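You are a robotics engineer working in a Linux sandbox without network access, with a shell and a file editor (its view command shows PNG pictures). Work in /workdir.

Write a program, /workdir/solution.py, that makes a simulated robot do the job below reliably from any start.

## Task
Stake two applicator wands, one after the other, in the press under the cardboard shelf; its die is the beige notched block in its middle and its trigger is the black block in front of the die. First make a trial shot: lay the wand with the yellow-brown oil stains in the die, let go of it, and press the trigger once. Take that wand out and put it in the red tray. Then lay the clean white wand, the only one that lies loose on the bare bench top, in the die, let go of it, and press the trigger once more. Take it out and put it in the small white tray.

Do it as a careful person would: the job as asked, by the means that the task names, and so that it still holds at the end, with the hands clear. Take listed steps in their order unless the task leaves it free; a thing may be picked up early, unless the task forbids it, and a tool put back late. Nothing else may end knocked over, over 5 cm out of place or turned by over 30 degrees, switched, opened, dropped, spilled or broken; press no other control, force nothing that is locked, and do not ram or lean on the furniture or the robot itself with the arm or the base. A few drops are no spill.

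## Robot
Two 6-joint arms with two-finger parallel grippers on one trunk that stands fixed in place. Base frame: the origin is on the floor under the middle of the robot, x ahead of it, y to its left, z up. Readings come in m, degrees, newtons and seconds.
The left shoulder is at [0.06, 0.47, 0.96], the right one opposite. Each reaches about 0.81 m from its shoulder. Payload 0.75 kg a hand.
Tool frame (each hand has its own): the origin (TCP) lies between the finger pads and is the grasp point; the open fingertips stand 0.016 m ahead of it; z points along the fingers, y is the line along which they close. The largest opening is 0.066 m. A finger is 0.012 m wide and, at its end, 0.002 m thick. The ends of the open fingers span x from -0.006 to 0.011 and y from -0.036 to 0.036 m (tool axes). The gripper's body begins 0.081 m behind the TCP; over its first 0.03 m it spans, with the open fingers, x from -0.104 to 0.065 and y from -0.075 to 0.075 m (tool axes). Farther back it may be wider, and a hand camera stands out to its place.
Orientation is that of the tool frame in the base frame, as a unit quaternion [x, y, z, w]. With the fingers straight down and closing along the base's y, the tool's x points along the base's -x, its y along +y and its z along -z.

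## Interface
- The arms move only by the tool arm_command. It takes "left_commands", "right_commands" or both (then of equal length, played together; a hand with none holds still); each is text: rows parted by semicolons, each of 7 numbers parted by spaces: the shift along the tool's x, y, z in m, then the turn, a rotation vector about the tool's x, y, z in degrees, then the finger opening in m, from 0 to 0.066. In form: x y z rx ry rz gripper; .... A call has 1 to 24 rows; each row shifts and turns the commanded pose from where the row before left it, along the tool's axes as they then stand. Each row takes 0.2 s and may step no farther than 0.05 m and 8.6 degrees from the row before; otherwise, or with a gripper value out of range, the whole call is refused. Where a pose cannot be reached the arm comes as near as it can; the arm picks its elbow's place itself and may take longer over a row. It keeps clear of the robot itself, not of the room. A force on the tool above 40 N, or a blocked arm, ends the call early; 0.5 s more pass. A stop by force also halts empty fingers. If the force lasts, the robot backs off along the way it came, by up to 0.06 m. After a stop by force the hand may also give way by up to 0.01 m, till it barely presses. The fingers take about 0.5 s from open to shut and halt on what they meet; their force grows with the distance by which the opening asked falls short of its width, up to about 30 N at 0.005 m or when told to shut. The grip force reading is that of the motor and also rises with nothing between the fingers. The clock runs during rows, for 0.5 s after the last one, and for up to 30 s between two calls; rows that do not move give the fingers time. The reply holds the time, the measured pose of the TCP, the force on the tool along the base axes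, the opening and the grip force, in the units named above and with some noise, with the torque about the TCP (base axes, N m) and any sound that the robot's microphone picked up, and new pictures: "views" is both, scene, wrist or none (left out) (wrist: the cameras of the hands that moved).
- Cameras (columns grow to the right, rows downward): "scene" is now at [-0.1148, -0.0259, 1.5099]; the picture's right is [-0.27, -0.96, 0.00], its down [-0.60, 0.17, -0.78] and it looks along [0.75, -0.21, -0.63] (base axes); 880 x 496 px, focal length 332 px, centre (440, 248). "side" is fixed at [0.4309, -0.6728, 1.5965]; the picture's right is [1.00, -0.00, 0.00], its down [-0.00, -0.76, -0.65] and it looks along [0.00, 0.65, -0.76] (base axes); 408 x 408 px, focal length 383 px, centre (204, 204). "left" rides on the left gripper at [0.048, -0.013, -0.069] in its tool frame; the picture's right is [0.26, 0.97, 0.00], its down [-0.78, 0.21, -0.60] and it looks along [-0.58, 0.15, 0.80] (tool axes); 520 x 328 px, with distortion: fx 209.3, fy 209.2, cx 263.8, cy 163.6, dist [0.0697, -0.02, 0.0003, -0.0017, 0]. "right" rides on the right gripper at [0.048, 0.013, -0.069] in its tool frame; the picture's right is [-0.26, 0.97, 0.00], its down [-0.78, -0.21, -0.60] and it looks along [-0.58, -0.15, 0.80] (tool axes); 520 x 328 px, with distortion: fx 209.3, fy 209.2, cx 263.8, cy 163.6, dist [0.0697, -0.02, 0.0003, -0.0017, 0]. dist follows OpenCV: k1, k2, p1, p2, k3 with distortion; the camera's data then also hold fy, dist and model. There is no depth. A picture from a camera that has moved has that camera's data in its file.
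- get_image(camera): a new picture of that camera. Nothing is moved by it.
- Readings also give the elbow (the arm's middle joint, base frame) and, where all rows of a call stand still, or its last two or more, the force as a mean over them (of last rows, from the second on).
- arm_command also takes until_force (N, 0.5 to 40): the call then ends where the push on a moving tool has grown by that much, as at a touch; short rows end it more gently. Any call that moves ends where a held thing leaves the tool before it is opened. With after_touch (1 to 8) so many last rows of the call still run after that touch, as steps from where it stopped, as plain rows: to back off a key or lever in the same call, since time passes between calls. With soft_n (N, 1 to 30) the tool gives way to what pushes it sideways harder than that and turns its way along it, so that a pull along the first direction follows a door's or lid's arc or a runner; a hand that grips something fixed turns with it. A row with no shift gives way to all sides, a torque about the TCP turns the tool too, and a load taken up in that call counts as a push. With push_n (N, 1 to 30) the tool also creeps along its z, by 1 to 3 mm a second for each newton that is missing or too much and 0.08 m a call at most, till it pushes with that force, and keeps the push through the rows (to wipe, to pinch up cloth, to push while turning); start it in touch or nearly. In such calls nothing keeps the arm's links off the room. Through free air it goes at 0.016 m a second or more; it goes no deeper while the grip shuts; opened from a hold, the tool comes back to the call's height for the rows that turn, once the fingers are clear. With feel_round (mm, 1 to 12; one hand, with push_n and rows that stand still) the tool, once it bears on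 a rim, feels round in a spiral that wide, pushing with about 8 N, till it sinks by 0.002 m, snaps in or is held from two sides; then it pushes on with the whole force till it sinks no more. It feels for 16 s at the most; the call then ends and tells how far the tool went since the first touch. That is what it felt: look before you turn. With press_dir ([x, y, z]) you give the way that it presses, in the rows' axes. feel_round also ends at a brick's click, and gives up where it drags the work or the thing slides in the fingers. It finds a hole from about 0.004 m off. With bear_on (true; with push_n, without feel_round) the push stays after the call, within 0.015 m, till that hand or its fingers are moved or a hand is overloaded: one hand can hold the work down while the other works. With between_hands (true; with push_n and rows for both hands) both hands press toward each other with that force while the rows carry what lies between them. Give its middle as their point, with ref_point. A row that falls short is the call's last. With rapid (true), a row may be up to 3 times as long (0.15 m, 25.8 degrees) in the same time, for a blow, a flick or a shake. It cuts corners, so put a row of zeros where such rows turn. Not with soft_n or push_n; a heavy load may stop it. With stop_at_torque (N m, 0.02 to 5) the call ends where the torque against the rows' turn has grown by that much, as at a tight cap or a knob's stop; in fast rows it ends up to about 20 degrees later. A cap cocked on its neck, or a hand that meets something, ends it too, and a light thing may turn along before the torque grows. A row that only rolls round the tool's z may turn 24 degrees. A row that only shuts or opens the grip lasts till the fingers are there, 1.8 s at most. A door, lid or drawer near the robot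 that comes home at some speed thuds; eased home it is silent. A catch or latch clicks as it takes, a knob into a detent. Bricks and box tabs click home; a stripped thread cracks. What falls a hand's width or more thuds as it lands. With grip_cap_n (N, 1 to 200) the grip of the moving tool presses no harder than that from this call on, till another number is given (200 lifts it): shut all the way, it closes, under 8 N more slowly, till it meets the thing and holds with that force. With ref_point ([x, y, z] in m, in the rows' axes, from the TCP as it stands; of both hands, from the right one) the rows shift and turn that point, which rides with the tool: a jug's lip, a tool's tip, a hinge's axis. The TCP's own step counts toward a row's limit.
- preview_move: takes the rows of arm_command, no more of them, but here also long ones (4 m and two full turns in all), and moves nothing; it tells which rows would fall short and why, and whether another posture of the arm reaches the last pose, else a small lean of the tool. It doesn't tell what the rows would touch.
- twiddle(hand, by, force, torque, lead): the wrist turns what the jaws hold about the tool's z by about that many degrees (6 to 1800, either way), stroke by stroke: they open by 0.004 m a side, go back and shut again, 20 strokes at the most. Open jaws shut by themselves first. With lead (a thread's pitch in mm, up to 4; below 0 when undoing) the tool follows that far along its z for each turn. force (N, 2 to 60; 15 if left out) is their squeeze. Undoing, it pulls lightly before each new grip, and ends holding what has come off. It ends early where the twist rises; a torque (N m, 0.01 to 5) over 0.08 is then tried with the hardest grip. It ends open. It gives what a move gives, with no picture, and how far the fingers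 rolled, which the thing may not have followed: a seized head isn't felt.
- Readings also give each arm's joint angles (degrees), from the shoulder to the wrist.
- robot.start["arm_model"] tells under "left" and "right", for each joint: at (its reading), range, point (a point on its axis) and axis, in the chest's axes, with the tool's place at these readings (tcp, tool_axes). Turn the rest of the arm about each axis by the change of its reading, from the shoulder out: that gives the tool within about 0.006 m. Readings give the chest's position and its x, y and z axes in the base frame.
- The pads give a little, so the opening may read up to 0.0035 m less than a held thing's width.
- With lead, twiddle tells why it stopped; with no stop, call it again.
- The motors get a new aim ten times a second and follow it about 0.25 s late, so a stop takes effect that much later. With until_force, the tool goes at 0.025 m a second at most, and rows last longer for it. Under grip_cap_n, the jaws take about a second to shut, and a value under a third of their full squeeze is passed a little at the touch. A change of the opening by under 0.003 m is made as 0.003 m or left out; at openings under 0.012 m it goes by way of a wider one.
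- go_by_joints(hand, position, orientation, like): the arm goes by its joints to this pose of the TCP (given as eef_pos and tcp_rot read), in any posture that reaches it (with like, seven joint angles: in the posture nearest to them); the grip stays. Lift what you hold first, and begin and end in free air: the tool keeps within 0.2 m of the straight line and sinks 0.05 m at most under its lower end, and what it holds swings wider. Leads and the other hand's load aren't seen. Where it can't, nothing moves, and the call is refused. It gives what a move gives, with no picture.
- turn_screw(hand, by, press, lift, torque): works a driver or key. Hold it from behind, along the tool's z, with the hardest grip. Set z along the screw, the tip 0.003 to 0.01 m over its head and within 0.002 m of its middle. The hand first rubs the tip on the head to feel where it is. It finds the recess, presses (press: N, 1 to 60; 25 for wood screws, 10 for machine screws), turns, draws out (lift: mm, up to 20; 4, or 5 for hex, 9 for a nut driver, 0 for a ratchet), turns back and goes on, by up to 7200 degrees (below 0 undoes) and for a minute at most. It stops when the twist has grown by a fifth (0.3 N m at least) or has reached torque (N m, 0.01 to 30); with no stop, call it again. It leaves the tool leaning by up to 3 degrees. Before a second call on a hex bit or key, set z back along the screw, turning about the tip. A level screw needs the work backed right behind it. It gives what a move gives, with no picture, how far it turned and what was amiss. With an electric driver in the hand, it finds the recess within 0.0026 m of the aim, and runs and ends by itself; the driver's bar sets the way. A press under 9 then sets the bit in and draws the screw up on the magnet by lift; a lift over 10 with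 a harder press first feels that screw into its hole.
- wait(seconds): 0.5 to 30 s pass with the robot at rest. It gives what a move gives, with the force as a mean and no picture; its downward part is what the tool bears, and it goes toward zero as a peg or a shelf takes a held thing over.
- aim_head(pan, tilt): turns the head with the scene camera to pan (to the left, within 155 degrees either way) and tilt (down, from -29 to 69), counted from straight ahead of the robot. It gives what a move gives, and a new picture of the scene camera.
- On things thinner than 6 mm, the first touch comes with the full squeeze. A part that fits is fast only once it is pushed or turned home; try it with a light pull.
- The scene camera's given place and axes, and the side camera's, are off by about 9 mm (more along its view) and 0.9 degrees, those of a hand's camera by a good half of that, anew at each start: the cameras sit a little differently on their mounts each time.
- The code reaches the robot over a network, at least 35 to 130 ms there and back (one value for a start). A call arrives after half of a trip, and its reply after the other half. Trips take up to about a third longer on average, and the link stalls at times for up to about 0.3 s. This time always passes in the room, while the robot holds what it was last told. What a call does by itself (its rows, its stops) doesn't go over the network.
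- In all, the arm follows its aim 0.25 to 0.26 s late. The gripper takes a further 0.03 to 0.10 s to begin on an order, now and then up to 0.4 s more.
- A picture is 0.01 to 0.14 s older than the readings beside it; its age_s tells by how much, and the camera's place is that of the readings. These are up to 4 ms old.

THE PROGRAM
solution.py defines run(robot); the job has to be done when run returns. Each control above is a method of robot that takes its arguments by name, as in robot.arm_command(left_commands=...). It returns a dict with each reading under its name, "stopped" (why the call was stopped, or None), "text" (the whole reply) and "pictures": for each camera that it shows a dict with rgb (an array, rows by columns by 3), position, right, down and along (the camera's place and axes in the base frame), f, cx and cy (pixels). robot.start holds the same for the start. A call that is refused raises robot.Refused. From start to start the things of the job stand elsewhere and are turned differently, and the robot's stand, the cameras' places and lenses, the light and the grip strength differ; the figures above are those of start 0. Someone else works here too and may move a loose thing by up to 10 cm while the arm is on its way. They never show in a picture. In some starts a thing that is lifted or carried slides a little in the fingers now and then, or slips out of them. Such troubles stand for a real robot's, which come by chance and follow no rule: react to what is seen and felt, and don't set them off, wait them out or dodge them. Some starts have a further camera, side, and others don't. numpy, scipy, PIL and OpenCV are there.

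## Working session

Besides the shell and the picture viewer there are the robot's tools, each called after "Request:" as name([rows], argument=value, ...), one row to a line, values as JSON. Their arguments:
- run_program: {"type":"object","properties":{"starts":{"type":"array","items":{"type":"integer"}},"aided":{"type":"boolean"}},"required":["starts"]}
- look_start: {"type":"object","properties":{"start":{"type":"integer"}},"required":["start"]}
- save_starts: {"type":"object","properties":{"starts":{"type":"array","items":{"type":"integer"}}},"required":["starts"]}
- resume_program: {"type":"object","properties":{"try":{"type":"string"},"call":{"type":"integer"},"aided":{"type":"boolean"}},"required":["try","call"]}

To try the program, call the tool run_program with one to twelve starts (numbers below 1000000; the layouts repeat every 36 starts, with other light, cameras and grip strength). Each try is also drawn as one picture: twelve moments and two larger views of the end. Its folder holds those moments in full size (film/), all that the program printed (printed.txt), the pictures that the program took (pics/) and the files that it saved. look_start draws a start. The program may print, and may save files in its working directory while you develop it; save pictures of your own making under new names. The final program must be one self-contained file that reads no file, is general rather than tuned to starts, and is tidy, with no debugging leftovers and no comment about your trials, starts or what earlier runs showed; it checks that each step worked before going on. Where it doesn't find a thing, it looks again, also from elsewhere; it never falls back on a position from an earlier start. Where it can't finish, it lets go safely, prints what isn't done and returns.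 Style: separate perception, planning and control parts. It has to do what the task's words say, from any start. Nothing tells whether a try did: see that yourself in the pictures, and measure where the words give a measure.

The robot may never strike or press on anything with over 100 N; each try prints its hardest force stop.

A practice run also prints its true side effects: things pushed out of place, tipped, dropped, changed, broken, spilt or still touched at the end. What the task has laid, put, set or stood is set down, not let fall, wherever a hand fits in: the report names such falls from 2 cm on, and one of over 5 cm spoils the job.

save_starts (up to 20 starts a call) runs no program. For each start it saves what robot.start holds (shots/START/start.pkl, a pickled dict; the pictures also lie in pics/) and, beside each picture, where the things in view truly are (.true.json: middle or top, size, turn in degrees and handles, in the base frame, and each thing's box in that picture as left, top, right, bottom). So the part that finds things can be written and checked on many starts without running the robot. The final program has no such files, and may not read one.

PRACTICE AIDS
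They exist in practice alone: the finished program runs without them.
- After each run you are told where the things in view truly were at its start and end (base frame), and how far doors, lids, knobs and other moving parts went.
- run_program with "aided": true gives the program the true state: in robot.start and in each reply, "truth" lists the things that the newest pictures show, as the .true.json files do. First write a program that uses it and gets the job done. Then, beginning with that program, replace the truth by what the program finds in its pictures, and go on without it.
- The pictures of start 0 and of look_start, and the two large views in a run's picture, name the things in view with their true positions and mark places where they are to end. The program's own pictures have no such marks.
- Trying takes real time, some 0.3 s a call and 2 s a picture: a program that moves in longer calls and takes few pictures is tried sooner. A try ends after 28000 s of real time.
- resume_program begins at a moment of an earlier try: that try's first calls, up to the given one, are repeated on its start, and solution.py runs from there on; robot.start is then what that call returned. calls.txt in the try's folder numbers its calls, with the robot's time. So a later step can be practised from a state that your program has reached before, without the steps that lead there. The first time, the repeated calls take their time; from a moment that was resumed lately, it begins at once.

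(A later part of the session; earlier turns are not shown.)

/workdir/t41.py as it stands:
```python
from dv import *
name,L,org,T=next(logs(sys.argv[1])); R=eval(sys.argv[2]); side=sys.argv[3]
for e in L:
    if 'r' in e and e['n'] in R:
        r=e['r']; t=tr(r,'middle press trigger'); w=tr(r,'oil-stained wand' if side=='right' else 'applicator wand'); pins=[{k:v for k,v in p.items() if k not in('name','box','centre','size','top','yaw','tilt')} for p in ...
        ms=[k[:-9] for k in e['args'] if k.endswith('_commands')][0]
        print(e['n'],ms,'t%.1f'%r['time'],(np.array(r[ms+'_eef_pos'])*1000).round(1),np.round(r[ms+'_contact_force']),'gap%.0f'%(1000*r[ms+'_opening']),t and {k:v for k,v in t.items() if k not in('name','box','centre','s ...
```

```bash
cd /workdir; python3 t41.py 020_start40 "range(64,74)" right; grep -E "#(6[4-9]|7[0-3]) " runs/020_start40/trace.txt | grep -v press | cut -c1-150; python3 t41.py 021_start10010 "range(64,76)" right;  grep -E "#(6[4-9]|7[0-3]) " runs/021_start10010/trace.txt | grep -v press| cut -c1-150
```

```text
64 right t109.6 [453.   64.  812.3] [ -5. -12.   4.] gap17 {'moves': 'slides', 'axis': [0.0, 0.0, -1.0], 'now': -0.0, 'shut_open': [0.0, 0.003]} [-3.  0. 48.] 
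65 right t110.3 [452.9  64.1 812.2] [-2. -8.  3.] gap17 {'moves': 'slides', 'axis': [0.0, 0.0, -1.0], 'now': -0.0, 'shut_open': [0.0, 0.003]} [-3.  0. 48.] 
66 right t111.7 [452.9  64.5 810.8] [-4. -5.  6.] gap17 {'moves': 'slides', 'axis': [0.0, 0.0, -1.0], 'now': -0.0, 'shut_open': [0.0, 0.003]} [-3.  1. 47.] 
67 right t112.5 [452.9  64.5 810.6] [-2. -6.  6.] gap17 {'moves': 'slides', 'axis': [0.0, 0.0, -1.0], 'now': -0.0, 'shut_open': [0.0, 0.003]} [-3.  1. 47.] 
68 right t113.9 [453.7  64.7 808.8] [-14. -21.   7.] gap17 {'moves': 'slides', 'axis': [0.0, 0.0, -1.0], 'now': 0.0002, 'shut_open': [0.0, 0.003]} [-2.  1. 46.] 
69 right t114.6 [453.9  64.8 808.8] [-14. -19.   6.] gap17 {'moves': 'slides', 'axis': [0.0, 0.0, -1.0], 'now': 0.0003, 'shut_open': [0.0, 0.003]} [-2.  1. 46.] 
70 right t116.1 [458.   64.8 808.3] [-7. -7.  6.] gap17 {'moves': 'slides', 'axis': [0.0, 0.0, -1.0], 'now': 0.0007, 'shut_open': [0.0, 0.003]} [ 3.  1. 46.] 
71 right t116.9 [458.   64.8 808.2] [-6. -8.  6.] gap17 {'moves': 'slides', 'axis': [0.0, 0.0, -1.0], 'now': 0.0008, 'shut_open': [0.0, 0.003]} [ 3.  1. 46.] 
72 right t118.7 [458.3  65.1 807.9] [-13. -21.   5.] gap26 {'moves': 'slides', 'axis': [0.0, 0.0, -1.0], 'now': 0.0024, 'shut_open': [0.0, 0.003]} [ 2.  0. 46.] CLICK
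73 right t120.5 [458.3  50.7 847.5] [16. 24. -6.] gap26 {'moves': 'slides', 'axis': [0.0, 0.0, -1.0], 'now': -0.0, 'shut_open': [0.0, 0.003]} [ 2.  1. 46.] 
   #64 sink(3) ([-27.   -2.5  57.3] y0 p25 r16) err [0.3 0.  0.4] rot 0.1 e40
   #65 held q0.81 ([-17.9  -0.2  50.1] h-1.3 d-1.3) true [-3  0 48] err [ 1.6 -0.5  2.5] tilt 95 intool [ 4.7  0.  10.9]
   #65 held q0.81 ([-18.3   0.1  49.2] h0.1 d1.8) true [-3  0 48] err [1.2 0.1 0.7] tilt 95 intool [ 3.9  0.  11.5]
   #67 held q0.73 ([-17.2  -0.2  49.5] h-3.2 d-5.4) true [-3  1 47] err [ 2.2 -2.1  4.1] tilt 93 intool [ 5.5  0.  10.2]
   #67 held q0.66 ([-18.3   0.5  47.8] h0.2 d2.0) true [-3  1 47] err [ 1.1 -0.5  0.3] tilt 93 intool [ 3.7 -0.2 11.3]
   #69 held q0.69 ([-17.4   1.   46.5] h-1.0 d-1.1) true [-2  1 46] err [ 1.1 -0.2  0.8] tilt 91 intool [ 4.  -0.3 11. ]
   #69 held q0.64 ([-17.8   1.2  46.1] h0.6 d1.9) true [-2  1 46] err [ 0.7  0.3 -0.5] tilt 91 intool [ 3.4 -0.3 11.2]
   #71 held q0.78 ([-13.2   0.9  45.8] h-0.8 d-1.6) true [ 3  1 46] err [ 0.3 -0.3  0.3] tilt 90 intool [ 3.8 -0.2 11.1]
   #71 held q0.62 ([-13.6   1.1  45.6] h0.8 d1.3) true [ 3  1 46] err [-0.1  0.3 -0.8] tilt 90 intool [ 3.4 -0.3 11.2]
   #72 !! None heard: click
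   #73 slide(1) ([-20.7 -15.3  98.4] y1 p26 r17) err [-0.6  0.2 -5.2] rot 0.8 e44
64 right t117.7 [510.6 -50.2 805.4] [2. 3. 5.] gap17 {'moves': 'slides', 'axis': [0.0, 0.0, -1.0], 'now': -0.0, 'shut_open': [0.0, 0.003]} [ 0.  1. 47.] 
65 right t118.9 [509.2 -50.7 802.9] [-5. -5.  5.] gap17 {'moves': 'slides', 'axis': [0.0, 0.0, -1.0], 'now': 0.0003, 'shut_open': [0.0, 0.003]} [-2.  0. 46.] 
66 right t119.6 [509.1 -50.8 802.8] [-3. -5.  5.] gap17 {'moves': 'slides', 'axis': [0.0, 0.0, -1.0], 'now': 0.0004, 'shut_open': [0.0, 0.003]} [-2.  0. 46.] 
67 right t121.2 [509.4 -50.3 802.4] [2. 4. 7.] gap17 {'moves': 'slides', 'axis': [0.0, 0.0, -1.0], 'now': 0.001, 'shut_open': [0.0, 0.003]} [-2.  0. 45.] 
68 right t122.0 [509.4 -50.3 802.2] [1. 3. 6.] gap17 {'moves': 'slides', 'axis': [0.0, 0.0, -1.0], 'now': 0.0013, 'shut_open': [0.0, 0.003]} [-1.  0. 45.] 
69 right t123.4 [509.7 -50.3 801.3] [-18. -16.   8.] gap17 {'moves': 'slides', 'axis': [0.0, 0.0, -1.0], 'now': 0.002, 'shut_open': [0.0, 0.003]} [-1.  0. 45.] CLICK
70 right t124.2 [509.7 -50.2 801.2] [-16. -16.   8.] gap17 {'moves': 'slides', 'axis': [0.0, 0.0, -1.0], 'now': 0.002, 'shut_open': [0.0, 0.003]} [-1.  0. 45.] 
71 right t125.8 [510.6 -49.1 799.9] [-12.  -7.   8.] gap17 {'moves': 'slides', 'axis': [0.0, 0.0, -1.0], 'now': 0.003, 'shut_open': [0.0, 0.003]} [-1.  1. 45.] 
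72 right t126.5 [510.6 -49.1 799.9] [-12.  -7.   7.] gap17 {'moves': 'slides', 'axis': [0.0, 0.0, -1.0], 'now': 0.003, 'shut_open': [0.0, 0.003]} [-1.  1. 45.] 
73 right t128.1 [511.4 -48.6 799.1] [-15.  -8.   9.] gap17 {'moves': 'slides', 'axis': [0.0, 0.0, -1.0], 'now': 0.003, 'shut_open': [0.0, 0.003]} [-1.  1. 45.] 
74 right t129.4 [516.5 -51.2 798.8] [-12. -12.   6.] gap26 {'moves': 'slides', 'axis': [0.0, 0.0, -1.0], 'now': 0.0009, 'shut_open': [0.0, 0.003]} [ 0.  1. 45.] 
75 right t131.2 [517.8 -54.2 838.4] [ 4.  5. -8.] gap26 {'moves': 'slides', 'axis': [0.0, 0.0, -1.0], 'now': -0.0, 'shut_open': [0.0, 0.003]} [ 1.  1. 46.] 
   #65 sink(3) ([-28.6   0.2  54.6] y-0 p32 r-0) err [0.3 0.1 0. ] rot 0.4 e48
   #66 held q0.76 ([-17.8   0.2  46.3] h0.7 d1.6) true [-2  0 46] err [ 0.7  0.4 -0.2] tilt 90 intool [ 4.8 -0.2 12.5]
   #66 held q0.66 ([-17.8   0.1  48.7] h0.1 d2.3) true [-2  0 46] err [0.7 0.1 2. ] tilt 90 intool [ 6.  -0.1 10.5]
   #68 held q0.84 ([-17.5   0.5  45.4] h0.2 d1.9) true [-1  0 45] err [ 0.   0.5 -0.2] tilt 88 intool [ 4.6 -0.1 12.8]
   #68 held q0.64 ([-17.5   0.3  48. ] h-0.2 d2.3) true [-1  0 45] err [-0.   0.3  2.3] tilt 88 intool [ 6.   0.1 10.5]
   #69 !! None heard: click
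   #70 held q0.77 ([-17.3   0.5  44.6] h0.3 d2.0) true [-1  0 45] err [ 0.1  0.6 -1. ] tilt 88 intool [ 4.6 -0.  12.4]
   #70 held q0.67 ([-17.4   0.3  46.8] h0.0 d2.4) true [-1  0 45] err [0.1 0.3 1.2] tilt 88 intool [ 5.8  0.2 10.4]
   #72 held q0.77 ([-17.2   1.7  44.2] h-0.4 d1.0) true [-1  1 45] err [ 0.3  0.6 -1.1] tilt 86 intool [ 4.5  0.1 11.6]
   #72 held q0.73 ([-17.4   1.6  45.8] h-0.2 d2.2) true [-1  1 45] err [0.1 0.5 0.2] tilt 86 intool [ 5.2  0.2 10.1]
```

```bash
cd /workdir; ls; wc -l src/*; cat mk.sh; cat src/1_geometry*
```

```text
ba0.py
ba1.py
ba2.py
body.py
ck.py
core0.py
crop.py
dev.py
devwrap.py
dv.py
exp1.py
exp2.py
exp3.py
exp4.py
fing.py
fr.py
jl.py
kin.py
lib0.py
lib1.py
mk.sh
mkres.py
mont.py
pics
pv.py
runs
shots
solution.py
src
start0
t1.py
t10.py
t11.py
t12.py
t13.py
t14.py
t15.py
t16.py
t17.py
t18.py
t19.py
t2.py
t20.py
t21.py
t22.py
t23.py
t24.py
t25.py
t26.py
t27.py
t28.py
t29.py
t3.py
t30.py
t31.py
t32.py
t33.py
t34.py
t35.py
t36.py
t37.py
t38.py
t39.py
t4.py
t40.py
t41.py
t5.py
t6.py
t7.py
t8.py
t9.py
tmp
tools_dump.py
tri.py
  154 src/1_geometry.py
  525 src/2_perception.py
  285 src/3_planning.py
   84 src/4_control.py
  429 src/5_task.py
 1477 total
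#!/bin/bash
cd /workdir; cat src/[1-5]_*.py > solution.py; [ "$1" = final ] || cat devwrap.py >> solution.py; [ -n "$2" ] && cat $2 >> solution.py; python3 -c "import solution" && python3 -m pyflakes solution.py 2>/dev/null; wc -l solution.py
"""Stake two applicator wands in the press and sort them into their trays.

The parts, in order: geometry, perception, planning, control, the job.

Lengths are in metres and angles in radians unless said otherwise; poses are 4 x 4 matrices.
The station frame is fixed to the press: its origin lies on the bench top under the middle of
a laid wand's body, x runs along the die's notch towards the shelf, y to the left and z up.
A wand's frame sits in the middle of its cap, with x towards the tip.
"""
import contextlib
import functools
import itertools
from collections import namedtuple

import cv2
import numpy as np
from numpy.linalg import inv, norm
from scipy.spatial.transform import Rotation

# ======================================================================================
# Geometry
# ======================================================================================
MM = 0.001
DEG = np.pi / 180
SHOULDER = {"left": np.array([0.06, 0.47, 0.96]), "right": np.array([0.06, -0.47, 0.96])}
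UPPER_ARM, FOREARM, HAND = 0.3059, 0.3, 0.1997
WIDE_OPEN = 0.066


def frame(rotation=np.eye(3), position=(0, 0, 0)):
    pose = np.eye(4)
    pose[:3, :3], pose[:3, 3] = rotation, position
    return pose


def shift(x=0.0, y=0.0, z=0.0):
    return frame(position=(x, y, z))


def rot_x(angle):
    c, s = np.cos(angle), np.sin(angle)
    return np.array([[1, 0, 0], [0, c, -s], [0, s, c]])


def rot_y(angle):
    c, s = np.cos(angle), np.sin(angle)
    return np.array([[c, 0, s], [0, 1, 0], [-s, 0, c]])


def rot_z(angle):
    c, s = np.cos(angle), np.sin(angle)
    return np.array([[c, -s, 0], [s, c, 0], [0, 0, 1]])


def nudge(step):
    """The pose of a shift (three numbers) and a rotation vector (three more)."""
    return frame(cv2.Rodrigues(np.array(step[3:], float))[0], step[:3])


def step_of(pose):
    return np.r_[pose[:3, 3], Rotation.from_matrix(pose[:3, :3]).as_rotvec()]


def transform(pose, points):
    return np.asarray(points) @ pose[:3, :3].T + pose[:3, 3]


def heading(pose):
    return np.arctan2(pose[1, 0], pose[0, 0])


def dip_of(pose):
    return -np.arcsin(pose[2, 0])


def level(pose):
    return frame(rot_z(heading(pose)), pose[:3, 3])


def attitude(yaw, pitch=0.0, roll=0.0):
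    """Fingers down with the camera towards yaw, then pointing forward by pitch, left by roll."""
    return rot_z(yaw) @ rot_x(roll) @ rot_y(-pitch) @ np.diag([1.0, -1.0, -1.0])


def forward(side, joints):
    """The tool's pose in the base frame for azimuth, shoulder, elbow, roll, bend and spin."""
    upper = rot_z(joints[0]) @ rot_y(joints[1])
    fore = upper @ rot_y(joints[2])
    tool = fore @ rot_z(joints[3]) @ rot_y(joints[4]) @ rot_z(joints[5])
    return frame(tool, SHOULDER[side] + UPPER_ARM * upper[:, 2] + FOREARM * fore[:, 2]
                 + HAND * tool[:, 2])


def inverse(side, pose):
    """The joint angles for a pose in the base frame; the elbow is straight if it is too far."""
    wrist = pose[:3, 3] - HAND * pose[:3, 2] - SHOULDER[side]
    reach = norm(wrist)
    cosine = (reach ** 2 - UPPER_ARM ** 2 - FOREARM ** 2) / (2 * UPPER_ARM * FOREARM)
    elbow = np.arccos(np.clip(cosine, -1, 1))
    azimuth = np.arctan2(wrist[1], wrist[0])
    shoulder = np.arccos(wrist[2] / reach) - np.arctan2(
        FOREARM * np.sin(elbow), UPPER_ARM + FOREARM * np.cos(elbow))
    hand = (rot_z(azimuth) @ rot_y(shoulder + elbow)).T @ pose[:3, :3]
    return np.array([azimuth, shoulder, elbow, np.arctan2(hand[1, 2], hand[0, 2]),
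                     np.arccos(np.clip(hand[2, 2], -1, 1)), np.arctan2(hand[2, 1], -hand[2, 0])])


def read_pose(reply, side):
    return frame(Rotation.from_quat(reply[side + "_tcp_rot"]).as_matrix(), reply[side + "_eef_pos"])


# The shapes of the things. Boxes are given as x from, x to, y from, y to, z from, z to.
DIE = MM * np.array([
    [16.8, 34.9, 4.0, 24.5, 10.4, 51.0],
    [16.8, 34.9, -12.7, -4.0, 10.4, 51.0],
    [16.8, 34.9, -29.0, -17.2, 10.4, 51.0],
    [16.8, 34.9, -54.5, -34.6, 10.4, 51.0],
    [16.8, 34.9, -54.5, 24.5, 10.4, 44.1]])
TRIGGER = MM * np.array([-23.1, 1.5, -35.9, 12.0, 10.4, 37.0])
BACK_STOP = MM * np.array([51.3, 57.1, -37.6, 5.7, 11.2, 66.0])
BRACKETS = MM * np.array([[4.5, 51.5, 62.4, 85.7, 12.1, 78.3], [4.5, 51.5, -115.9, -91.8, 12.1, 78.3]])
BASE_PLATE = MM * np.array([-37, 130, -172, 143, 0, 10.7])
WORKPLACE = np.vstack([DIE, TRIGGER, BACK_STOP, BRACKETS, BASE_PLATE, MM * np.array([
    [-65, 900, -1200, 1200, -60, 0],                                  # bench top
    [-27, 60, 62, 211, 0, 26], [-27, 60, -237, -92, 0, 26],           # feet and bolts
    [4, 72, 87, 211, 0, 70], [4, 72, -237, -115, 0, 70],              # cylinders
    [35, 75, 90, 141, 0, 125], [35, 75, -169, -120, 0, 125],          # air fittings
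    [-20, 52, 203, 213, 0, 65], [-20, 52, -239, -229, 0, 65],         # guards
    [-20, 4, 120, 211, 0, 43], [-20, 4, -237, -150, 0, 43],
    [70, 432, -270, 340, 121, 150], [105, 432, -265, 315, 146, 260],  # loose shelf and its load
    [72, 432, -237, 204, 0, 125], [72, 432, 204, 296, 0, 65],         # under the shelf
    [225, 300, -355, -265, 0, 70],                                    # air valve
    [-18, 18, 402, 438, 0, 27], [60, 210, 450, 550, 0, 42],           # odds and ends
    [-30, 125, 550, 700, 0, 190]])])                                  # fan

CAP_RADIUS, CAP_HALF = 9 * MM, 10.5 * MM
STEM_PROFILE = MM * np.array([[10.5, 2.5], [43.5, 2.35], [51.5, 2.25], [59.5, 1.85], [64.8, 1.1]])  # x, radius
WAND_TIP = 65.5 * MM
WAND_LEAN = 6.3 * DEG  # a loose wand lies either level or leaning this much on its tip
TRAY_FLOOR = 3 * MM

FINGER_END = 15.7 * MM                  # tool z of the fingers' ends
FINGER_SPAN = (-1.2 * MM, 8.5 * MM)     # tool x of the ends' lower and upper corner
FINGER_FLARE = (-0.36, 0.2)             # how those two edges run out in x, per length
FINGER_GAPE, FINGER_SWELL = 0.1, 0.44   # how the inner and the outer face run out in y
FINGER_THICKNESS = 2 * MM


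def floor_under(points):
    """The height of the bench or of what stands on it under each point; -1 beyond the bench."""
    boxes = WORKPLACE[WORKPLACE[:, 4] < 0.1]
    places = points[..., None, :2]
    over = ((places > boxes[:, 0:4:2]) & (places < boxes[:, 1:4:2])).all(-1)
    return np.where(over, boxes[:, 5], -1).max(-1)
```

```bash
cd /workdir; cat src/5_task*
```

```text
# ======================================================================================
# The job
# ======================================================================================
TRIES = 4

# Stands for looking: x, distance outward, z, yaw, pitch and roll (degrees), as for the left hand.
PRESS_STANDS = [(0.43, 0.04, 0.96, 0, 38, -10), (0.46, 0.07, 0.97, 0, 40, -10),  # in the base frame
                (0.42, -0.02, 0.96, 0, 38, -20), (0.44, 0.12, 0.98, 0, 42, 0)]
TRAY_STANDS = [(0.04, 0.39, 0.20, 15, 38), (-0.02, 0.46, 0.22, 25, 38), (-0.03, 0.30, 0.22, 0, 38),
               (0.04, 0.44, 0.22, 40, 38), (-0.08, 0.39, 0.20, 15, 38), (0.02, 0.32, 0.24, 5, 45),
               (-0.09, 0.45, 0.20, 30, 38), (0.02, 0.42, 0.14, 15, 45)]
WAND_STANDS = [(-0.04, 0.31, 0.13, 5, 35), (-0.03, 0.38, 0.15, 15, 35), (-0.05, 0.25, 0.12, 0, 40),
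               (0.03, 0.41, 0.17, 15, 38), (-0.06, 0.15, 0.13, 0, 35), (-0.06, 0.03, 0.13, 0, 35, -14)]


class Setback(Exception):
    """A step did not work; the job may try it again."""


class Hand:
    """One arm with its camera and its skills. Poses are in the station frame."""

    def __init__(self, robot, side):
        self.side = side
        self.arm = Arm(robot, side)
        self.estimator = Estimator(side, robot.start)
        self.observer = Observer(self.estimator)
        self.planner = Planner(self.estimator)
        self.outward = self.planner.outward
        self.holding = False
        self.at_work = False
        self.view = self.tray_place = None

    @property
    def tool(self):
        return self.estimator.tool(self.arm.joints)

    @property
    def hold(self):
        return self.estimator.pose(HELD) if self.holding else None

    def pose(self, x, outward, z, yaw=0, pitch=35, roll=0):
        """A tool pose given for the left hand, and mirrored for the right one."""
        return frame(attitude(self.outward * yaw * DEG, pitch * DEG, self.outward * roll * DEG),
                     (x, self.outward * outward, z))

    def need(self, plan, purpose):
        if plan is None:
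            raise Setback(f"the {self.side} hand has no way to {purpose}")
        return plan

    # ---- moving ----
    def check_hold(self):
        if self.holding and self.arm.gap < 3 * MM:
            self.holding = False
            raise Setback("the wand slipped out of the fingers")

    def move(self, plan_path):
        """Follow a path. Friction alone can stop the arm, so it is planned and tried anew."""
        for _ in range(TRIES):
            ran_through = self.arm.follow([self.estimator.joints(pose) for pose in plan_path()])
            self.check_hold()
            if ran_through:
                return
        raise Setback(f"the {self.side} arm was stopped: {self.arm.reply['stopped'] or 'out of reach'}")

    def travel(self, goal):
        self.move(lambda: self.need(self.planner.route(self.tool, goal, self.arm.gap, self.hold), "pass"))

    def slide(self, goal):
        self.move(lambda: self.planner.segment(self.tool, goal, 10 * MM))

    def swing(self, goal):
        """Move high above the bench; the goal is in the base frame."""
        self.move(lambda: self.planner.segment(self.tool, inv(self.estimator.pose(STATION)) @ goal))

    def sink(self, goal, way=UP, tolerance=1.5 * MM):
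        """Come down on a pose from this way, in ever shorter steps and never back up."""
        for _ in range(4):
            height = self.tool[2, 3] - goal[2, 3]
            due = backed(goal, height, way)
            if height < MM and norm(due[:2, 3] - self.tool[:2, 3]) < tolerance:
                break
            aim = backed(goal, min(height, max(height - 3 * MM, 0) / 4), way)
            self.arm.creep(self.estimator.joints(due), self.estimator.joints(aim))
            self.check_hold()
        miss = self.tool[:3, 3] - goal[:3, 3]
        if miss[2] > 4 * MM or norm(miss[:2]) > 3 * tolerance + 2 * MM:
            raise Setback(f"the {self.side} hand did not get to its place")

    def rise(self, way=None):
        if way is None:
            way = UP if self.holding else way_out(self.tool)
        self.slide(backed(self.tool, HOVER, way))

    def set_fingers(self, opening):
        for _ in range(TRIES):
            if self.arm.set_fingers(opening):
                break
        self.check_hold()

    def park(self):
        self.swing(frame(attitude(self.outward * np.pi), (0.30, self.outward * 0.40, 1.08)))

    def withdraw(self):
        if self.at_work:
            self.travel(self.pose(-0.15, 0.3, 0.25, 10, 20))

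    # ---- looking ----
    def look(self):
        self.view = self.arm.picture()
        self.check_hold()
        self.observer.take_in(self.view, self.holding)
        return self.view

    def survey(self, stands, shape=None, place=None):
        """Pictures from those of the stands that are free, first those that show this shape best."""
        goals = [self.pose(*stand) for stand in stands]
        if place is not None:
            mount = self.estimator.pose(MOUNT)
            goals.sort(key=lambda goal: -self.view.share(shape, inv(goal @ mount) @ place))
        for goal in goals:
            if self.planner.reaches(goal) and self.planner.hand_room(goal, self.arm.gap) > 10 * MM:
                self.travel(goal)
                yield self.look()

    def find_press(self, expected):
        self.swing(self.pose(0.38, 0.22, 1.0, 0, 25))
        for stand in PRESS_STANDS:
            self.swing(self.pose(*stand))
            view, unknowing = self.look(), self.estimator.snapshot()
            if self.observer.find_press(view, expected):
                seen = [self.view_die(*stand) for stand in ((-0.04, 0.0, 0.125), (-0.03, 0.05, 0.105))]
                if any(seen):
                    self.at_work = True
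                    return
            self.estimator.keep(unknowing)
        raise Setback(f"the {self.side} hand's camera did not find the press")

    def view_die(self, *stand):
        self.travel(self.planner.easiest(self.pose(*stand, 0, 35, -roll) for roll in range(6, 40, 4)))
        return self.observer.follow_press(self.look(), 12 * MM)

    def check_press(self, span, wand=None):
        view = self.look()
        if not self.observer.follow_press(view, span, wand):
            raise Setback("the press is not to be seen where it was")
        return view

    def note_tray(self, tray, place):
        """Keep clear of the tray from now on, if it was seen. Tells whether it was."""
        if place is not None:
            self.tray_place = place
            self.planner.obstacles["tray"] = (place, tray_boxes(tray))
        return place is not None

    def find_tray(self, tray):
        for view in self.survey(TRAY_STANDS, tray, self.tray_place):
            if self.note_tray(tray, self.observer.find_tray(view, tray, (0.13, self.outward * 0.4, 0))):
                return
        raise Setback(f"the {tray.name} was not found")

    def find_wand(self, stained):
        for view in self.survey(WAND_STANDS):
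            wand = self.observer.find_wand(view, self.tool[:2, 3] + (0.07, 0), stained)
            if wand is not None:
                return lying(wand, 0)
        raise Setback("the wand was not found")

    def see_wand(self, view, span):
        wand = self.observer.follow_wand(view, span, 3 * DEG)
        if wand is None:
            raise Setback("the wand is not where it was")
        return wand

    def see_in_die(self):
        """The pose of a wand that lies in the die or askew on top of it, or None."""
        view = self.check_press(10 * MM, LAID)
        self.estimator.set(LYING, LAID, (4, 3, 0.3, 0.1, 0.3, 4))
        wand = self.observer.follow_wand(view, 12 * MM, 6 * DEG)
        if wand is not None and in_die(wand):
            return level(wand)
        return self.observer.follow_wand(view, 20 * MM, 30 * DEG, lying(LAID, -8 * DEG), 0.6)

    def measure_wand(self, wand, hold):
        """A loose wand's pose. Only pictures from two sides tell how it dips, and so how far off it is."""
        tool = self.need(self.planner.stance(wand, hold, -6 * MM), "get at the wand")
        planes = []
        for stand in self.planner.side_stands(wand, backed(tool, HOVER, way_out(tool))):
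            self.travel(stand)
            sighting = self.observer.sight_wand(self.look(), wand)
            if sighting is None:
                raise Setback("the wand is not where it was")
            wand = sighting[0]
            planes.append(sighting[1] / norm(sighting[1]))
        axis = np.cross(*planes)
        dip = -np.arctan(axis[2] / (axis @ level(wand)[:3, 0])) if norm(axis) > 0.1 else 0.0
        if dip > -4 * DEG:
            dip = WAND_LEAN * (dip > 0.4 * WAND_LEAN)
        self.estimator.set(LYING, lying(wand, dip), (6, 6, 0.3, 0.1, 0.2, 3))
        return self.see_wand(self.view, 10 * MM)

    # ---- handling ----
    def grasp(self, wand, hold, see):
        """From above a wand, come down round its cap, looking on the way, and lift it."""
        tool = self.need(self.planner.stance(wand, hold, -6 * MM), "get at the wand")
        self.set_fingers(GRIP_GAP)
        self.slide(backed(tool, 23 * MM, way_out(tool)))
        for height, tolerance in ((10 * MM, 2 * MM), (0, 1.5 * MM)):
            seen = see()
            tool, wand = seen @ inv(wand) @ tool, seen
            self.sink(backed(tool, height, way_out(tool)), way_out(tool), tolerance)
        wand = see()
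        x, _, z = (inv(hold) @ inv(self.tool) @ wand)[:3, 3]
        self.set_fingers(0.0)
        if not 1.75 * CAP_RADIUS < self.arm.gap < 2.3 * CAP_RADIUS:
            raise Setback("the fingers missed the cap")
        self.estimator.set(HELD, hold @ shift(x, 0, z), np.ones(6))
        self.holding = True
        self.rise()
        self.look()

    def take_loose(self, wand, hold):
        self.grasp(self.measure_wand(wand, hold), hold, lambda: self.see_wand(self.look(), 6 * MM))

    def over_die(self):
        """Go to look at the die. Gives the pose of the wand in it, or None."""
        tool = self.need(self.planner.stance(LAID, self.planner.taking_hold(LAID), -6 * MM), "reach the die")
        self.travel(backed(tool, HOVER, way_out(tool)))
        return self.see_in_die()

    def take_from_die(self, wand):
        if not in_die(wand):
            wand = self.measure_wand(wand, self.planner.taking_hold(wand))
        self.grasp(wand, self.planner.taking_hold(wand), lambda: self.see_wand(self.check_press(4 * MM, wand), 4 * MM))

    def take_for_die(self, wand):
        """Take a loose wand, setting it down and taking it anew if it lies the wrong way round."""
        for _ in range(TRIES):
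            holds = self.planner.holds_for(wand, self.planner.die_pitches())
            if holds:
                return self.take_loose(wand, holds[0])
            hold, spot = self.need(self.planner.set_down(wand, self.planner.all_holds(wand)), "turn the wand")
            self.take_loose(wand, hold)
            wand = self.put_down(spot)
        raise Setback("the wand would not lie the right way round")

    def release(self, way=None):
        self.holding = False
        self.set_fingers(GRIP_GAP)
        if self.arm.gap < GRIP_GAP - 4 * MM:
            self.set_fingers(GRIP_GAP)
        self.rise(way)
        self.set_fingers(WIDE_OPEN)

    def lower(self, tool, way_in, way_off):
        """From above, set the held wand down with the tool at this pose. Gives where it should lie."""
        self.slide(backed(tool, 15 * MM, way_in))
        self.sink(tool, way_in, 3 * MM)
        wand = self.tool @ self.hold
        self.release(way_off)
        return lying(wand, 0)

    def put_down(self, spot):
        tool = self.need(self.planner.stance(spot, self.hold, -2 * MM), "set the wand down")
        self.travel(backed(tool, HOVER))
        return self.lower(tool, UP, way_out(tool))

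    def lay_in_die(self):
        """Lower the wand into the notch a little short, slide it up to the back stop and let go."""
        def stance(short):
            return shift(-short) @ self.need(self.planner.laying_stance(self.hold), "reach the die")

        self.travel(backed(stance(4 * MM), HOVER))
        self.check_press(10 * MM)
        self.slide(backed(stance(4 * MM), 24 * MM))
        for height, tolerance in ((10 * MM, 1.5 * MM), (0, 1.2 * MM)):
            self.check_press(4 * MM)
            self.sink(backed(stance(4 * MM), height), tolerance=tolerance)
        for _ in range(TRIES):
            self.check_press(3 * MM)
            short = LAID[0, 3] - (self.tool @ self.hold)[0, 3]
            if short < 0.8 * MM:
                break
            ahead = shift(min(short, 5 * MM)) @ self.tool
            self.arm.creep(self.estimator.joints(ahead), self.estimator.joints(ahead))
        self.release()

    def press_trigger(self):
        """Push the trigger down with shut fingers, a step at a time, until it clicks."""
        touch = self.planner.trigger_stance()
        self.travel(backed(touch, HOVER))
        if self.see_in_die() is None:
            if self.over_die() is None:
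                raise Setback("the wand is gone from the die")
            self.travel(backed(touch, HOVER))
        self.set_fingers(0.0)
        self.slide(backed(touch, 22 * MM))
        self.check_press(4 * MM, LAID)
        self.sink(backed(touch, 5 * MM), tolerance=2 * MM)
        for _ in range(14):
            self.arm.play([shift(z=-1.5 * MM) @ self.arm.command] * 2)
            if self.arm.clicked:
                return True
        return False

    def lay_in_tray(self, tray):
        for _ in range(TRIES):
            self.find_tray(tray)
            place = self.tray_place
            tool = self.need(self.planner.tray_stance(tray, place, self.hold), f"get into the {tray.name}")
            way = way_back(tool)
            self.travel(backed(tool, HOVER, way))
            if self.note_tray(tray, self.observer.follow_tray(self.look(), tray, place)):
                return self.lower(shift(*self.tray_place[:3, 3] - place[:3, 3]) @ tool, way, way)
        raise Setback(f"the {tray.name} did not stay in its place")

    def lies_in_tray(self, tray, wand):
        for view in itertools.chain([self.look()], self.survey(TRAY_STANDS[:4], WAND, wand)):
            seen = self.observer.follow_wand(view, 25 * MM, 21 * DEG, wand, 0.6)
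            if seen is not None:
                self.find_tray(tray)
                return spare_in(tray, self.tray_place, seen) > 0
        return False

    def get_clear(self):
        """End up above the work with empty, open fingers; a held wand is set down on the bench."""
        if self.arm.opening < GRIP_GAP and self.arm.gap > 3 * MM and not self.holding:
            self.set_fingers(GRIP_GAP)
        if self.planner.hand_room(self.tool, WIDE_OPEN) < 15 * MM:
            self.rise()
        if self.holding:
            self.put_down(self.need(self.planner.set_down(self.tool, [self.hold]), "set the wand down")[1])
        self.set_fingers(WIDE_OPEN)


class Staking:
    """One wand's way from the bench through the press to its tray."""

    def __init__(self, name, stained, tray, hand, presser):
        self.name, self.stained, self.tray, self.hand, self.presser = name, stained, tray, hand, presser
        self.may_be_in_die = self.shot = self.done = False

    def undone(self):
        steps = [(self.shot, f"stake the {self.name}"), (self.done, f"put the {self.name} in the {self.tray.name}")]
        return [step for done, step in steps if not done]

    def load(self):
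        """Get the wand to lie in the die, right up to the back stop, where the pins meet its stem."""
        hand = self.hand
        wand = hand.over_die() if self.may_be_in_die else None
        for _ in range(TRIES):
            if wand is None:
                hand.take_for_die(hand.find_wand(self.stained))
            elif in_die(wand, 2.3 * MM):
                return
            else:
                hand.take_from_die(wand)
            self.may_be_in_die = True
            hand.lay_in_die()
            wand = hand.see_in_die()
        if wand is None or not in_die(wand, 2.3 * MM):
            raise Setback("the wand would not lie right in the die")

    def shoot(self):
        if self.presser is not self.hand:
            self.hand.withdraw()
        try:
            self.shot = self.presser.press_trigger()
        finally:
            self.presser.get_clear()
            if self.presser is not self.hand:
                self.presser.withdraw()
        if not self.shot:
            raise Setback("the trigger did not click")

    def unload(self):
        hand = self.hand
        wand = hand.over_die()
        if wand is None:
            wand = hand.find_wand(self.stained)
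            if spare_in(self.tray, hand.tray_place, wand) > 0:
                return
            holds = hand.planner.holds_for(wand, hand.planner.die_pitches()) or hand.planner.all_holds(wand)
            hand.take_loose(wand, hand.need(next(iter(holds), None), "get at the wand"))
        else:
            hand.take_from_die(wand)
        if not hand.lies_in_tray(self.tray, hand.lay_in_tray(self.tray)):
            raise Setback(f"the wand is not to be seen in the {self.tray.name}")

    def carry_out(self):
        hand = self.hand
        hand.find_press(shift(0.51, 0.0, 0.75))
        for _ in range(2 * TRIES):
            try:
                if not self.shot:
                    hand.find_tray(self.tray)
                    self.load()
                    self.shoot()
                self.unload()
                self.done = True
                break
            except Setback as setback:
                print(f"{self.name}: {setback}")
                hand.get_clear()
        hand.withdraw()


def run(robot):
    right, left = Hand(robot, "right"), Hand(robot, "left")
    stakings = [Staking("oil-stained wand", True, RED_TRAY, right, right),
                Staking("clean wand", False, WHITE_TRAY, left, right)]
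    try:
        left.park()
        right.park()
        for staking in stakings:
            staking.carry_out()
            if not staking.done:
                break
    except (Setback, robot.Refused) as trouble:
        print(f"giving up: {trouble}")
        for hand in (right, left):
            with contextlib.suppress(Setback, robot.Refused):
                hand.get_clear()
                hand.withdraw()
    undone = [step for staking in stakings for step in staking.undone()]
    print("not done: " + "; ".join(undone) if undone else "both wands are staked and in their trays")
```

```bash
cd /workdir; cat src/4_control*; cat devwrap.py
```

```text
# ======================================================================================
# Control
# ======================================================================================
SLACK = DEG * np.array([[-0.1, -1.4, -0.35, -0.15, -0.15, -0.15],  # how far a joint's command must lead
                        [0.1, 0.4, 0.15, 0.15, 0.15, 0.15]])       # for it to move back or forth
ELBOW = 2
GRIP_FORCE = 12


class Arm:
    """Moves one arm through joint readings, leading each joint by what its friction takes."""

    def __init__(self, robot, side):
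        self.robot, self.side = robot, side
        self.reply = robot.start
        self.command = read_pose(self.reply, side)
        self.opening = WIDE_OPEN

    @property
    def joints(self):
        return inverse(self.side, read_pose(self.reply, self.side))

    @property
    def gap(self):
        return self.reply[self.side + "_opening"]

    @property
    def clicked(self):
        return any(line.startswith("heard") and "click" in line for line in self.reply["text"].splitlines())

    def play(self, aims, **options):
        """Command these poses in turn. Tells whether the arm ran through without a stop."""
        rows = []
        for aim in aims:
            whole = step_of(inv(self.command) @ aim)
            for left in range(1 + int(max(norm(whole[:3]) / 0.045, norm(whole[3:]) / (8.2 * DEG))), 0, -1):
                step = step_of(inv(self.command) @ aim) / left
                self.command = self.command @ nudge(step)
                rows.append(" ".join(f"{value:.6f}" for value in (*step[:3], *step[3:] / DEG, self.opening)))
        for first in range(0, len(rows), 24):
            self.reply = self.robot.arm_command(**{self.side + "_commands": "; ".join(rows[first:first + 24])},
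                                                **options)
            if self.reply["stopped"] or "out of reach" in self.reply["text"]:
                self.command = read_pose(self.reply, self.side)
                return False
        return True

    def follow(self, path):
        """Go through these joint readings."""
        here = self.joints
        lead = inverse(self.side, self.command) - here
        aims = []
        for joints in path:
            forth, back = joints > here + 0.1 * DEG, joints < here - 0.1 * DEG
            lead = np.select([forth, back], SLACK[::-1], lead)
            aims.append(forward(self.side, joints + lead))
            here = np.where(forth | back, joints, here)
        return self.play(aims + aims[-1:])

    def creep(self, due, goal):
        """A short step between two joint readings that also makes up for the arm's miss of the first.

        No joint is given a new lead, so none overshoots. The elbow, which would need long moves
        for small misses, leaves its share of the miss to the other joints.
        """
        miss = due - self.joints
        there = inv(forward(self.side, due))
        effects = np.array([step_of(there @ forward(self.side, due + step)) / 1e-5
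                            for step in np.eye(6) * 1e-5]).T * np.repeat([1.0, 0.03], 3)[:, None]
        shares = np.linalg.lstsq(np.delete(effects, ELBOW, 1), effects[:, ELBOW], rcond=None)[0]
        step = goal - due + miss + np.insert(shares, ELBOW, -1) * miss[ELBOW]
        start = inverse(self.side, self.command)
        aims = [forward(self.side, start + step * share) for share in (0.5, 1, 1)]
        return self.play(aims)

    def set_fingers(self, opening):
        self.opening = opening
        return self.play([self.command] * 4, grip_cap_n=GRIP_FORCE)

    def picture(self):
        self.play([self.command], views="wrist")
        return View(self.reply, self.side)


# ---------------- development wrapper (not part of the final program) ----------------
import pickle as _pk, traceback as _tb, time as _time
np.set_printoptions(precision=1, suppress=True, linewidth=200)
import builtins as _b
_TR = []; _SUM = []
def print(*a):
    m = ' '.join(map(str, a)); _TR.append(m)
    if not m.startswith(('   ', '==')) or ('!!' in m and 'heard: click' not in m): _SUM.append(m.strip()[:200])
_LOG = []; _S = dict(n=0, truth={}, org=None, q=0, hands={})
def _ypr(T):
    a = Rotation.from_matrix(T[:3, :3] @ np.diag([1., -1, -1])).as_euler('ZXY', degrees=True)
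    return '(%s y%.0f p%.0f r%.0f)' % (T[:3, 3] * 1000, a[0], -a[2], a[1])
def _wp(T): return '(%s h%.1f d%.1f)' % (T[:3, 3] * 1000, heading(T) / DEG, -np.arcsin(T[2, 0]) / DEG)
def _truth(r):
    for t in r.get('truth', []) or []: _S['truth'][t['name']] = dict(t, n=_S['n'])
    if _S['org'] is None and 'middle press die' in _S['truth']: _S['org'] = np.array(_S['truth']['middle press die']['top']) - [0, 0, .037]
def _tw(side):
    t = _S['truth'].get(_S.get('wand') or ('oil-stained wand' if side == 'right' else 'applicator wand'))
    if t is None or _S['org'] is None or t['n'] != _S['n']: return None
    return np.array(t['centre']) - _S['org'], t.get('yaw', 0) - 90, t.get('tilt')
class _Proxy:
    def __init__(s, robot): s._r = robot; s.start = robot.start; s.Refused = robot.Refused; _truth(robot.start)
    def __getattr__(s, name):
        f = getattr(s._r, name)
        def g(**k):
            r = f(**k); _S['n'] += 1; _truth(r); _LOG.append(dict(n=_S['n'], name=name, args=k, r=r))
            extra = [l for l in r['text'].split('\n') if not l.startswith(('time', 'left', 'right', 'chest', 'head', 'stops so far'))] if name != 'get_image' else []
            if r.get('stopped') or extra: print('   #%d !! %s %s' % (_S['n'], r.get('stopped'), ' | '.join(extra)[:300]))
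            return r
        return g
def _wrap(cls, name, after=None, before=None):
    f = getattr(cls, name)
    def g(self, *a, **k):
        if before: before(self, *a, **k)
        out = f(self, *a, **k)
        if after: after(self, out, *a, **k)
        return out
    setattr(cls, name, g)
_wrap(Hand, '__init__', after=lambda s, o, robot, side: _S['hands'].__setitem__(side, s))
for _n in ('find_press', 'find_tray', 'find_wand', 'take_loose', 'take_from_die', 'put_down', 'release', 'lay_in_die', 'press_trigger', 'lay_in_tray', 'lies_in_tray', 'over_die', 'get_clear'):
    if hasattr(Hand, _n): _wrap(Hand, _n, before=lambda s, *a, _n=_n, **k: print('== %s %s #%d' % (s.side, _n, _S['n'])))
def _after_match(o, fit, view, shape, block, *a, **k):
    e = o.estimator; s = _S['hands'][e.side]; was = e.snapshot(); e.keep(fit)
    _LOG.append(dict(n=_S['n'], name='track', side=s.side, block=block, shape=getattr(shape, 'name', type(shape).__name__), fit=tuple(fit), before=tuple(was), ok=True, q=fit.quality, holding=s.holding, obstacles=dict(s.planner.obstacles)))
    m = '   #%d %s q%.2f' % (_S['n'], {MOUNT.start: 'fing', STATION.start: 'press', LYING.start: 'lying' if shape is WAND else 'tray', HELD.start: 'held'}[block.start], fit.quality)
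    if shape is WAND:
        W = e.pose(LYING) if block == LYING else s.tool @ e.pose(HELD)
        m += ' ' + _wp(W)
        t = _tw(_S.get('cur') or s.side)
        if t: m += ' true %s err %s tilt %s' % ((t[0] * 1000).round().astype(int), (transform(W, [.0165, 0, 0]) - t[0]) * 1000, t[2])
        m += ' intool %s' % (transform(inv(s.tool) @ W, [0, 0, 0]) * 1000)
    elif block == LYING: m += ' ' + _wp(e.pose(LYING))
    elif block == STATION: m += ' tool ' + _ypr(s.tool)
    e.keep(was)
    if block == MOUNT and fit.quality > .7: return
    print(m)
_wrap(Observer, 'match', after=_after_match)
_wrap(Observer, 'find_press', after=lambda o, ok, *a: print('   #%d wide press %s' % (_S['n'], ok)))
_wrap(Observer, 'looks_like', after=lambda o, ok, v, st: print('   looks_like %s %s' % (st, ok)))
for _n in ('sink', 'slide', 'travel'):
    _wrap(Hand, _n, before=lambda s, *a, **k: _S.__setitem__('n0', _S['n']), after=lambda s, o, goal, *a, _n=_n, **k: print('   #%d %s(%d) %s err %s rot %.1f e%.0f' % (_S['n'], _n, _S['n'] - _S['n0'], _ypr(goal), (s.tool[:3, 3] - goal[:3, 3]) * 1000, norm(step_of(inv(goal) @ s.tool)[3:]) / DEG, s.arm.joints[2] / DEG)))
_wrap(Hand, 'set_fingers', after=lambda s, o, w: w == 0 and s.arm.gap > .004 and print('   #%d fingers -> %.1f force %s' % (_S['n'], s.arm.gap * 1000, s.arm.reply[s.side + '_grip_force'])))
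def _note(tag):
    def f(s, o, *a, **k):
        side = _S.get('cur') or s.side
        t = _S['truth'].get('oil-stained wand' if side == 'right' else 'applicator wand')
        if t and _S['org'] is not None: _SUM.append('%s#%d %s t%s%s' % (tag, _S['n'], ((np.array(t['centre']) - _S['org']) * 1000).round().astype(int), t.get('tilt'), '' if t['n'] == _S['n'] else '(old)'))
        else: _SUM.append('%s#%d' % (tag, _S['n']))
    return f
_wrap(Staking, 'carry_out', before=lambda s: _S.__setitem__('cur', s.hand.side))
_wrap(Hand, 'see_in_die', after=_note('die'))
_wrap(Hand, 'lies_in_tray', after=_note('tray'))
_wrap(Hand, 'press_trigger', after=lambda s, o: _SUM.append('click=%s' % o))
_run = run
def run(robot):
    _LOG.append(dict(n=0, name='start', r=robot.start)); t0 = _time.process_time()
    try: _run(_Proxy(robot))
    except Exception: print(_tb.format_exc()[-900:])
    _pk.dump(_LOG, open('log.pkl', 'wb')); print('calls', _S['n'], 'cpu %.0f' % (_time.process_time() - t0))
    open('trace.txt', 'w').write('\n'.join(_TR) + '\n'); _b.print(' | '.join(_SUM))
```

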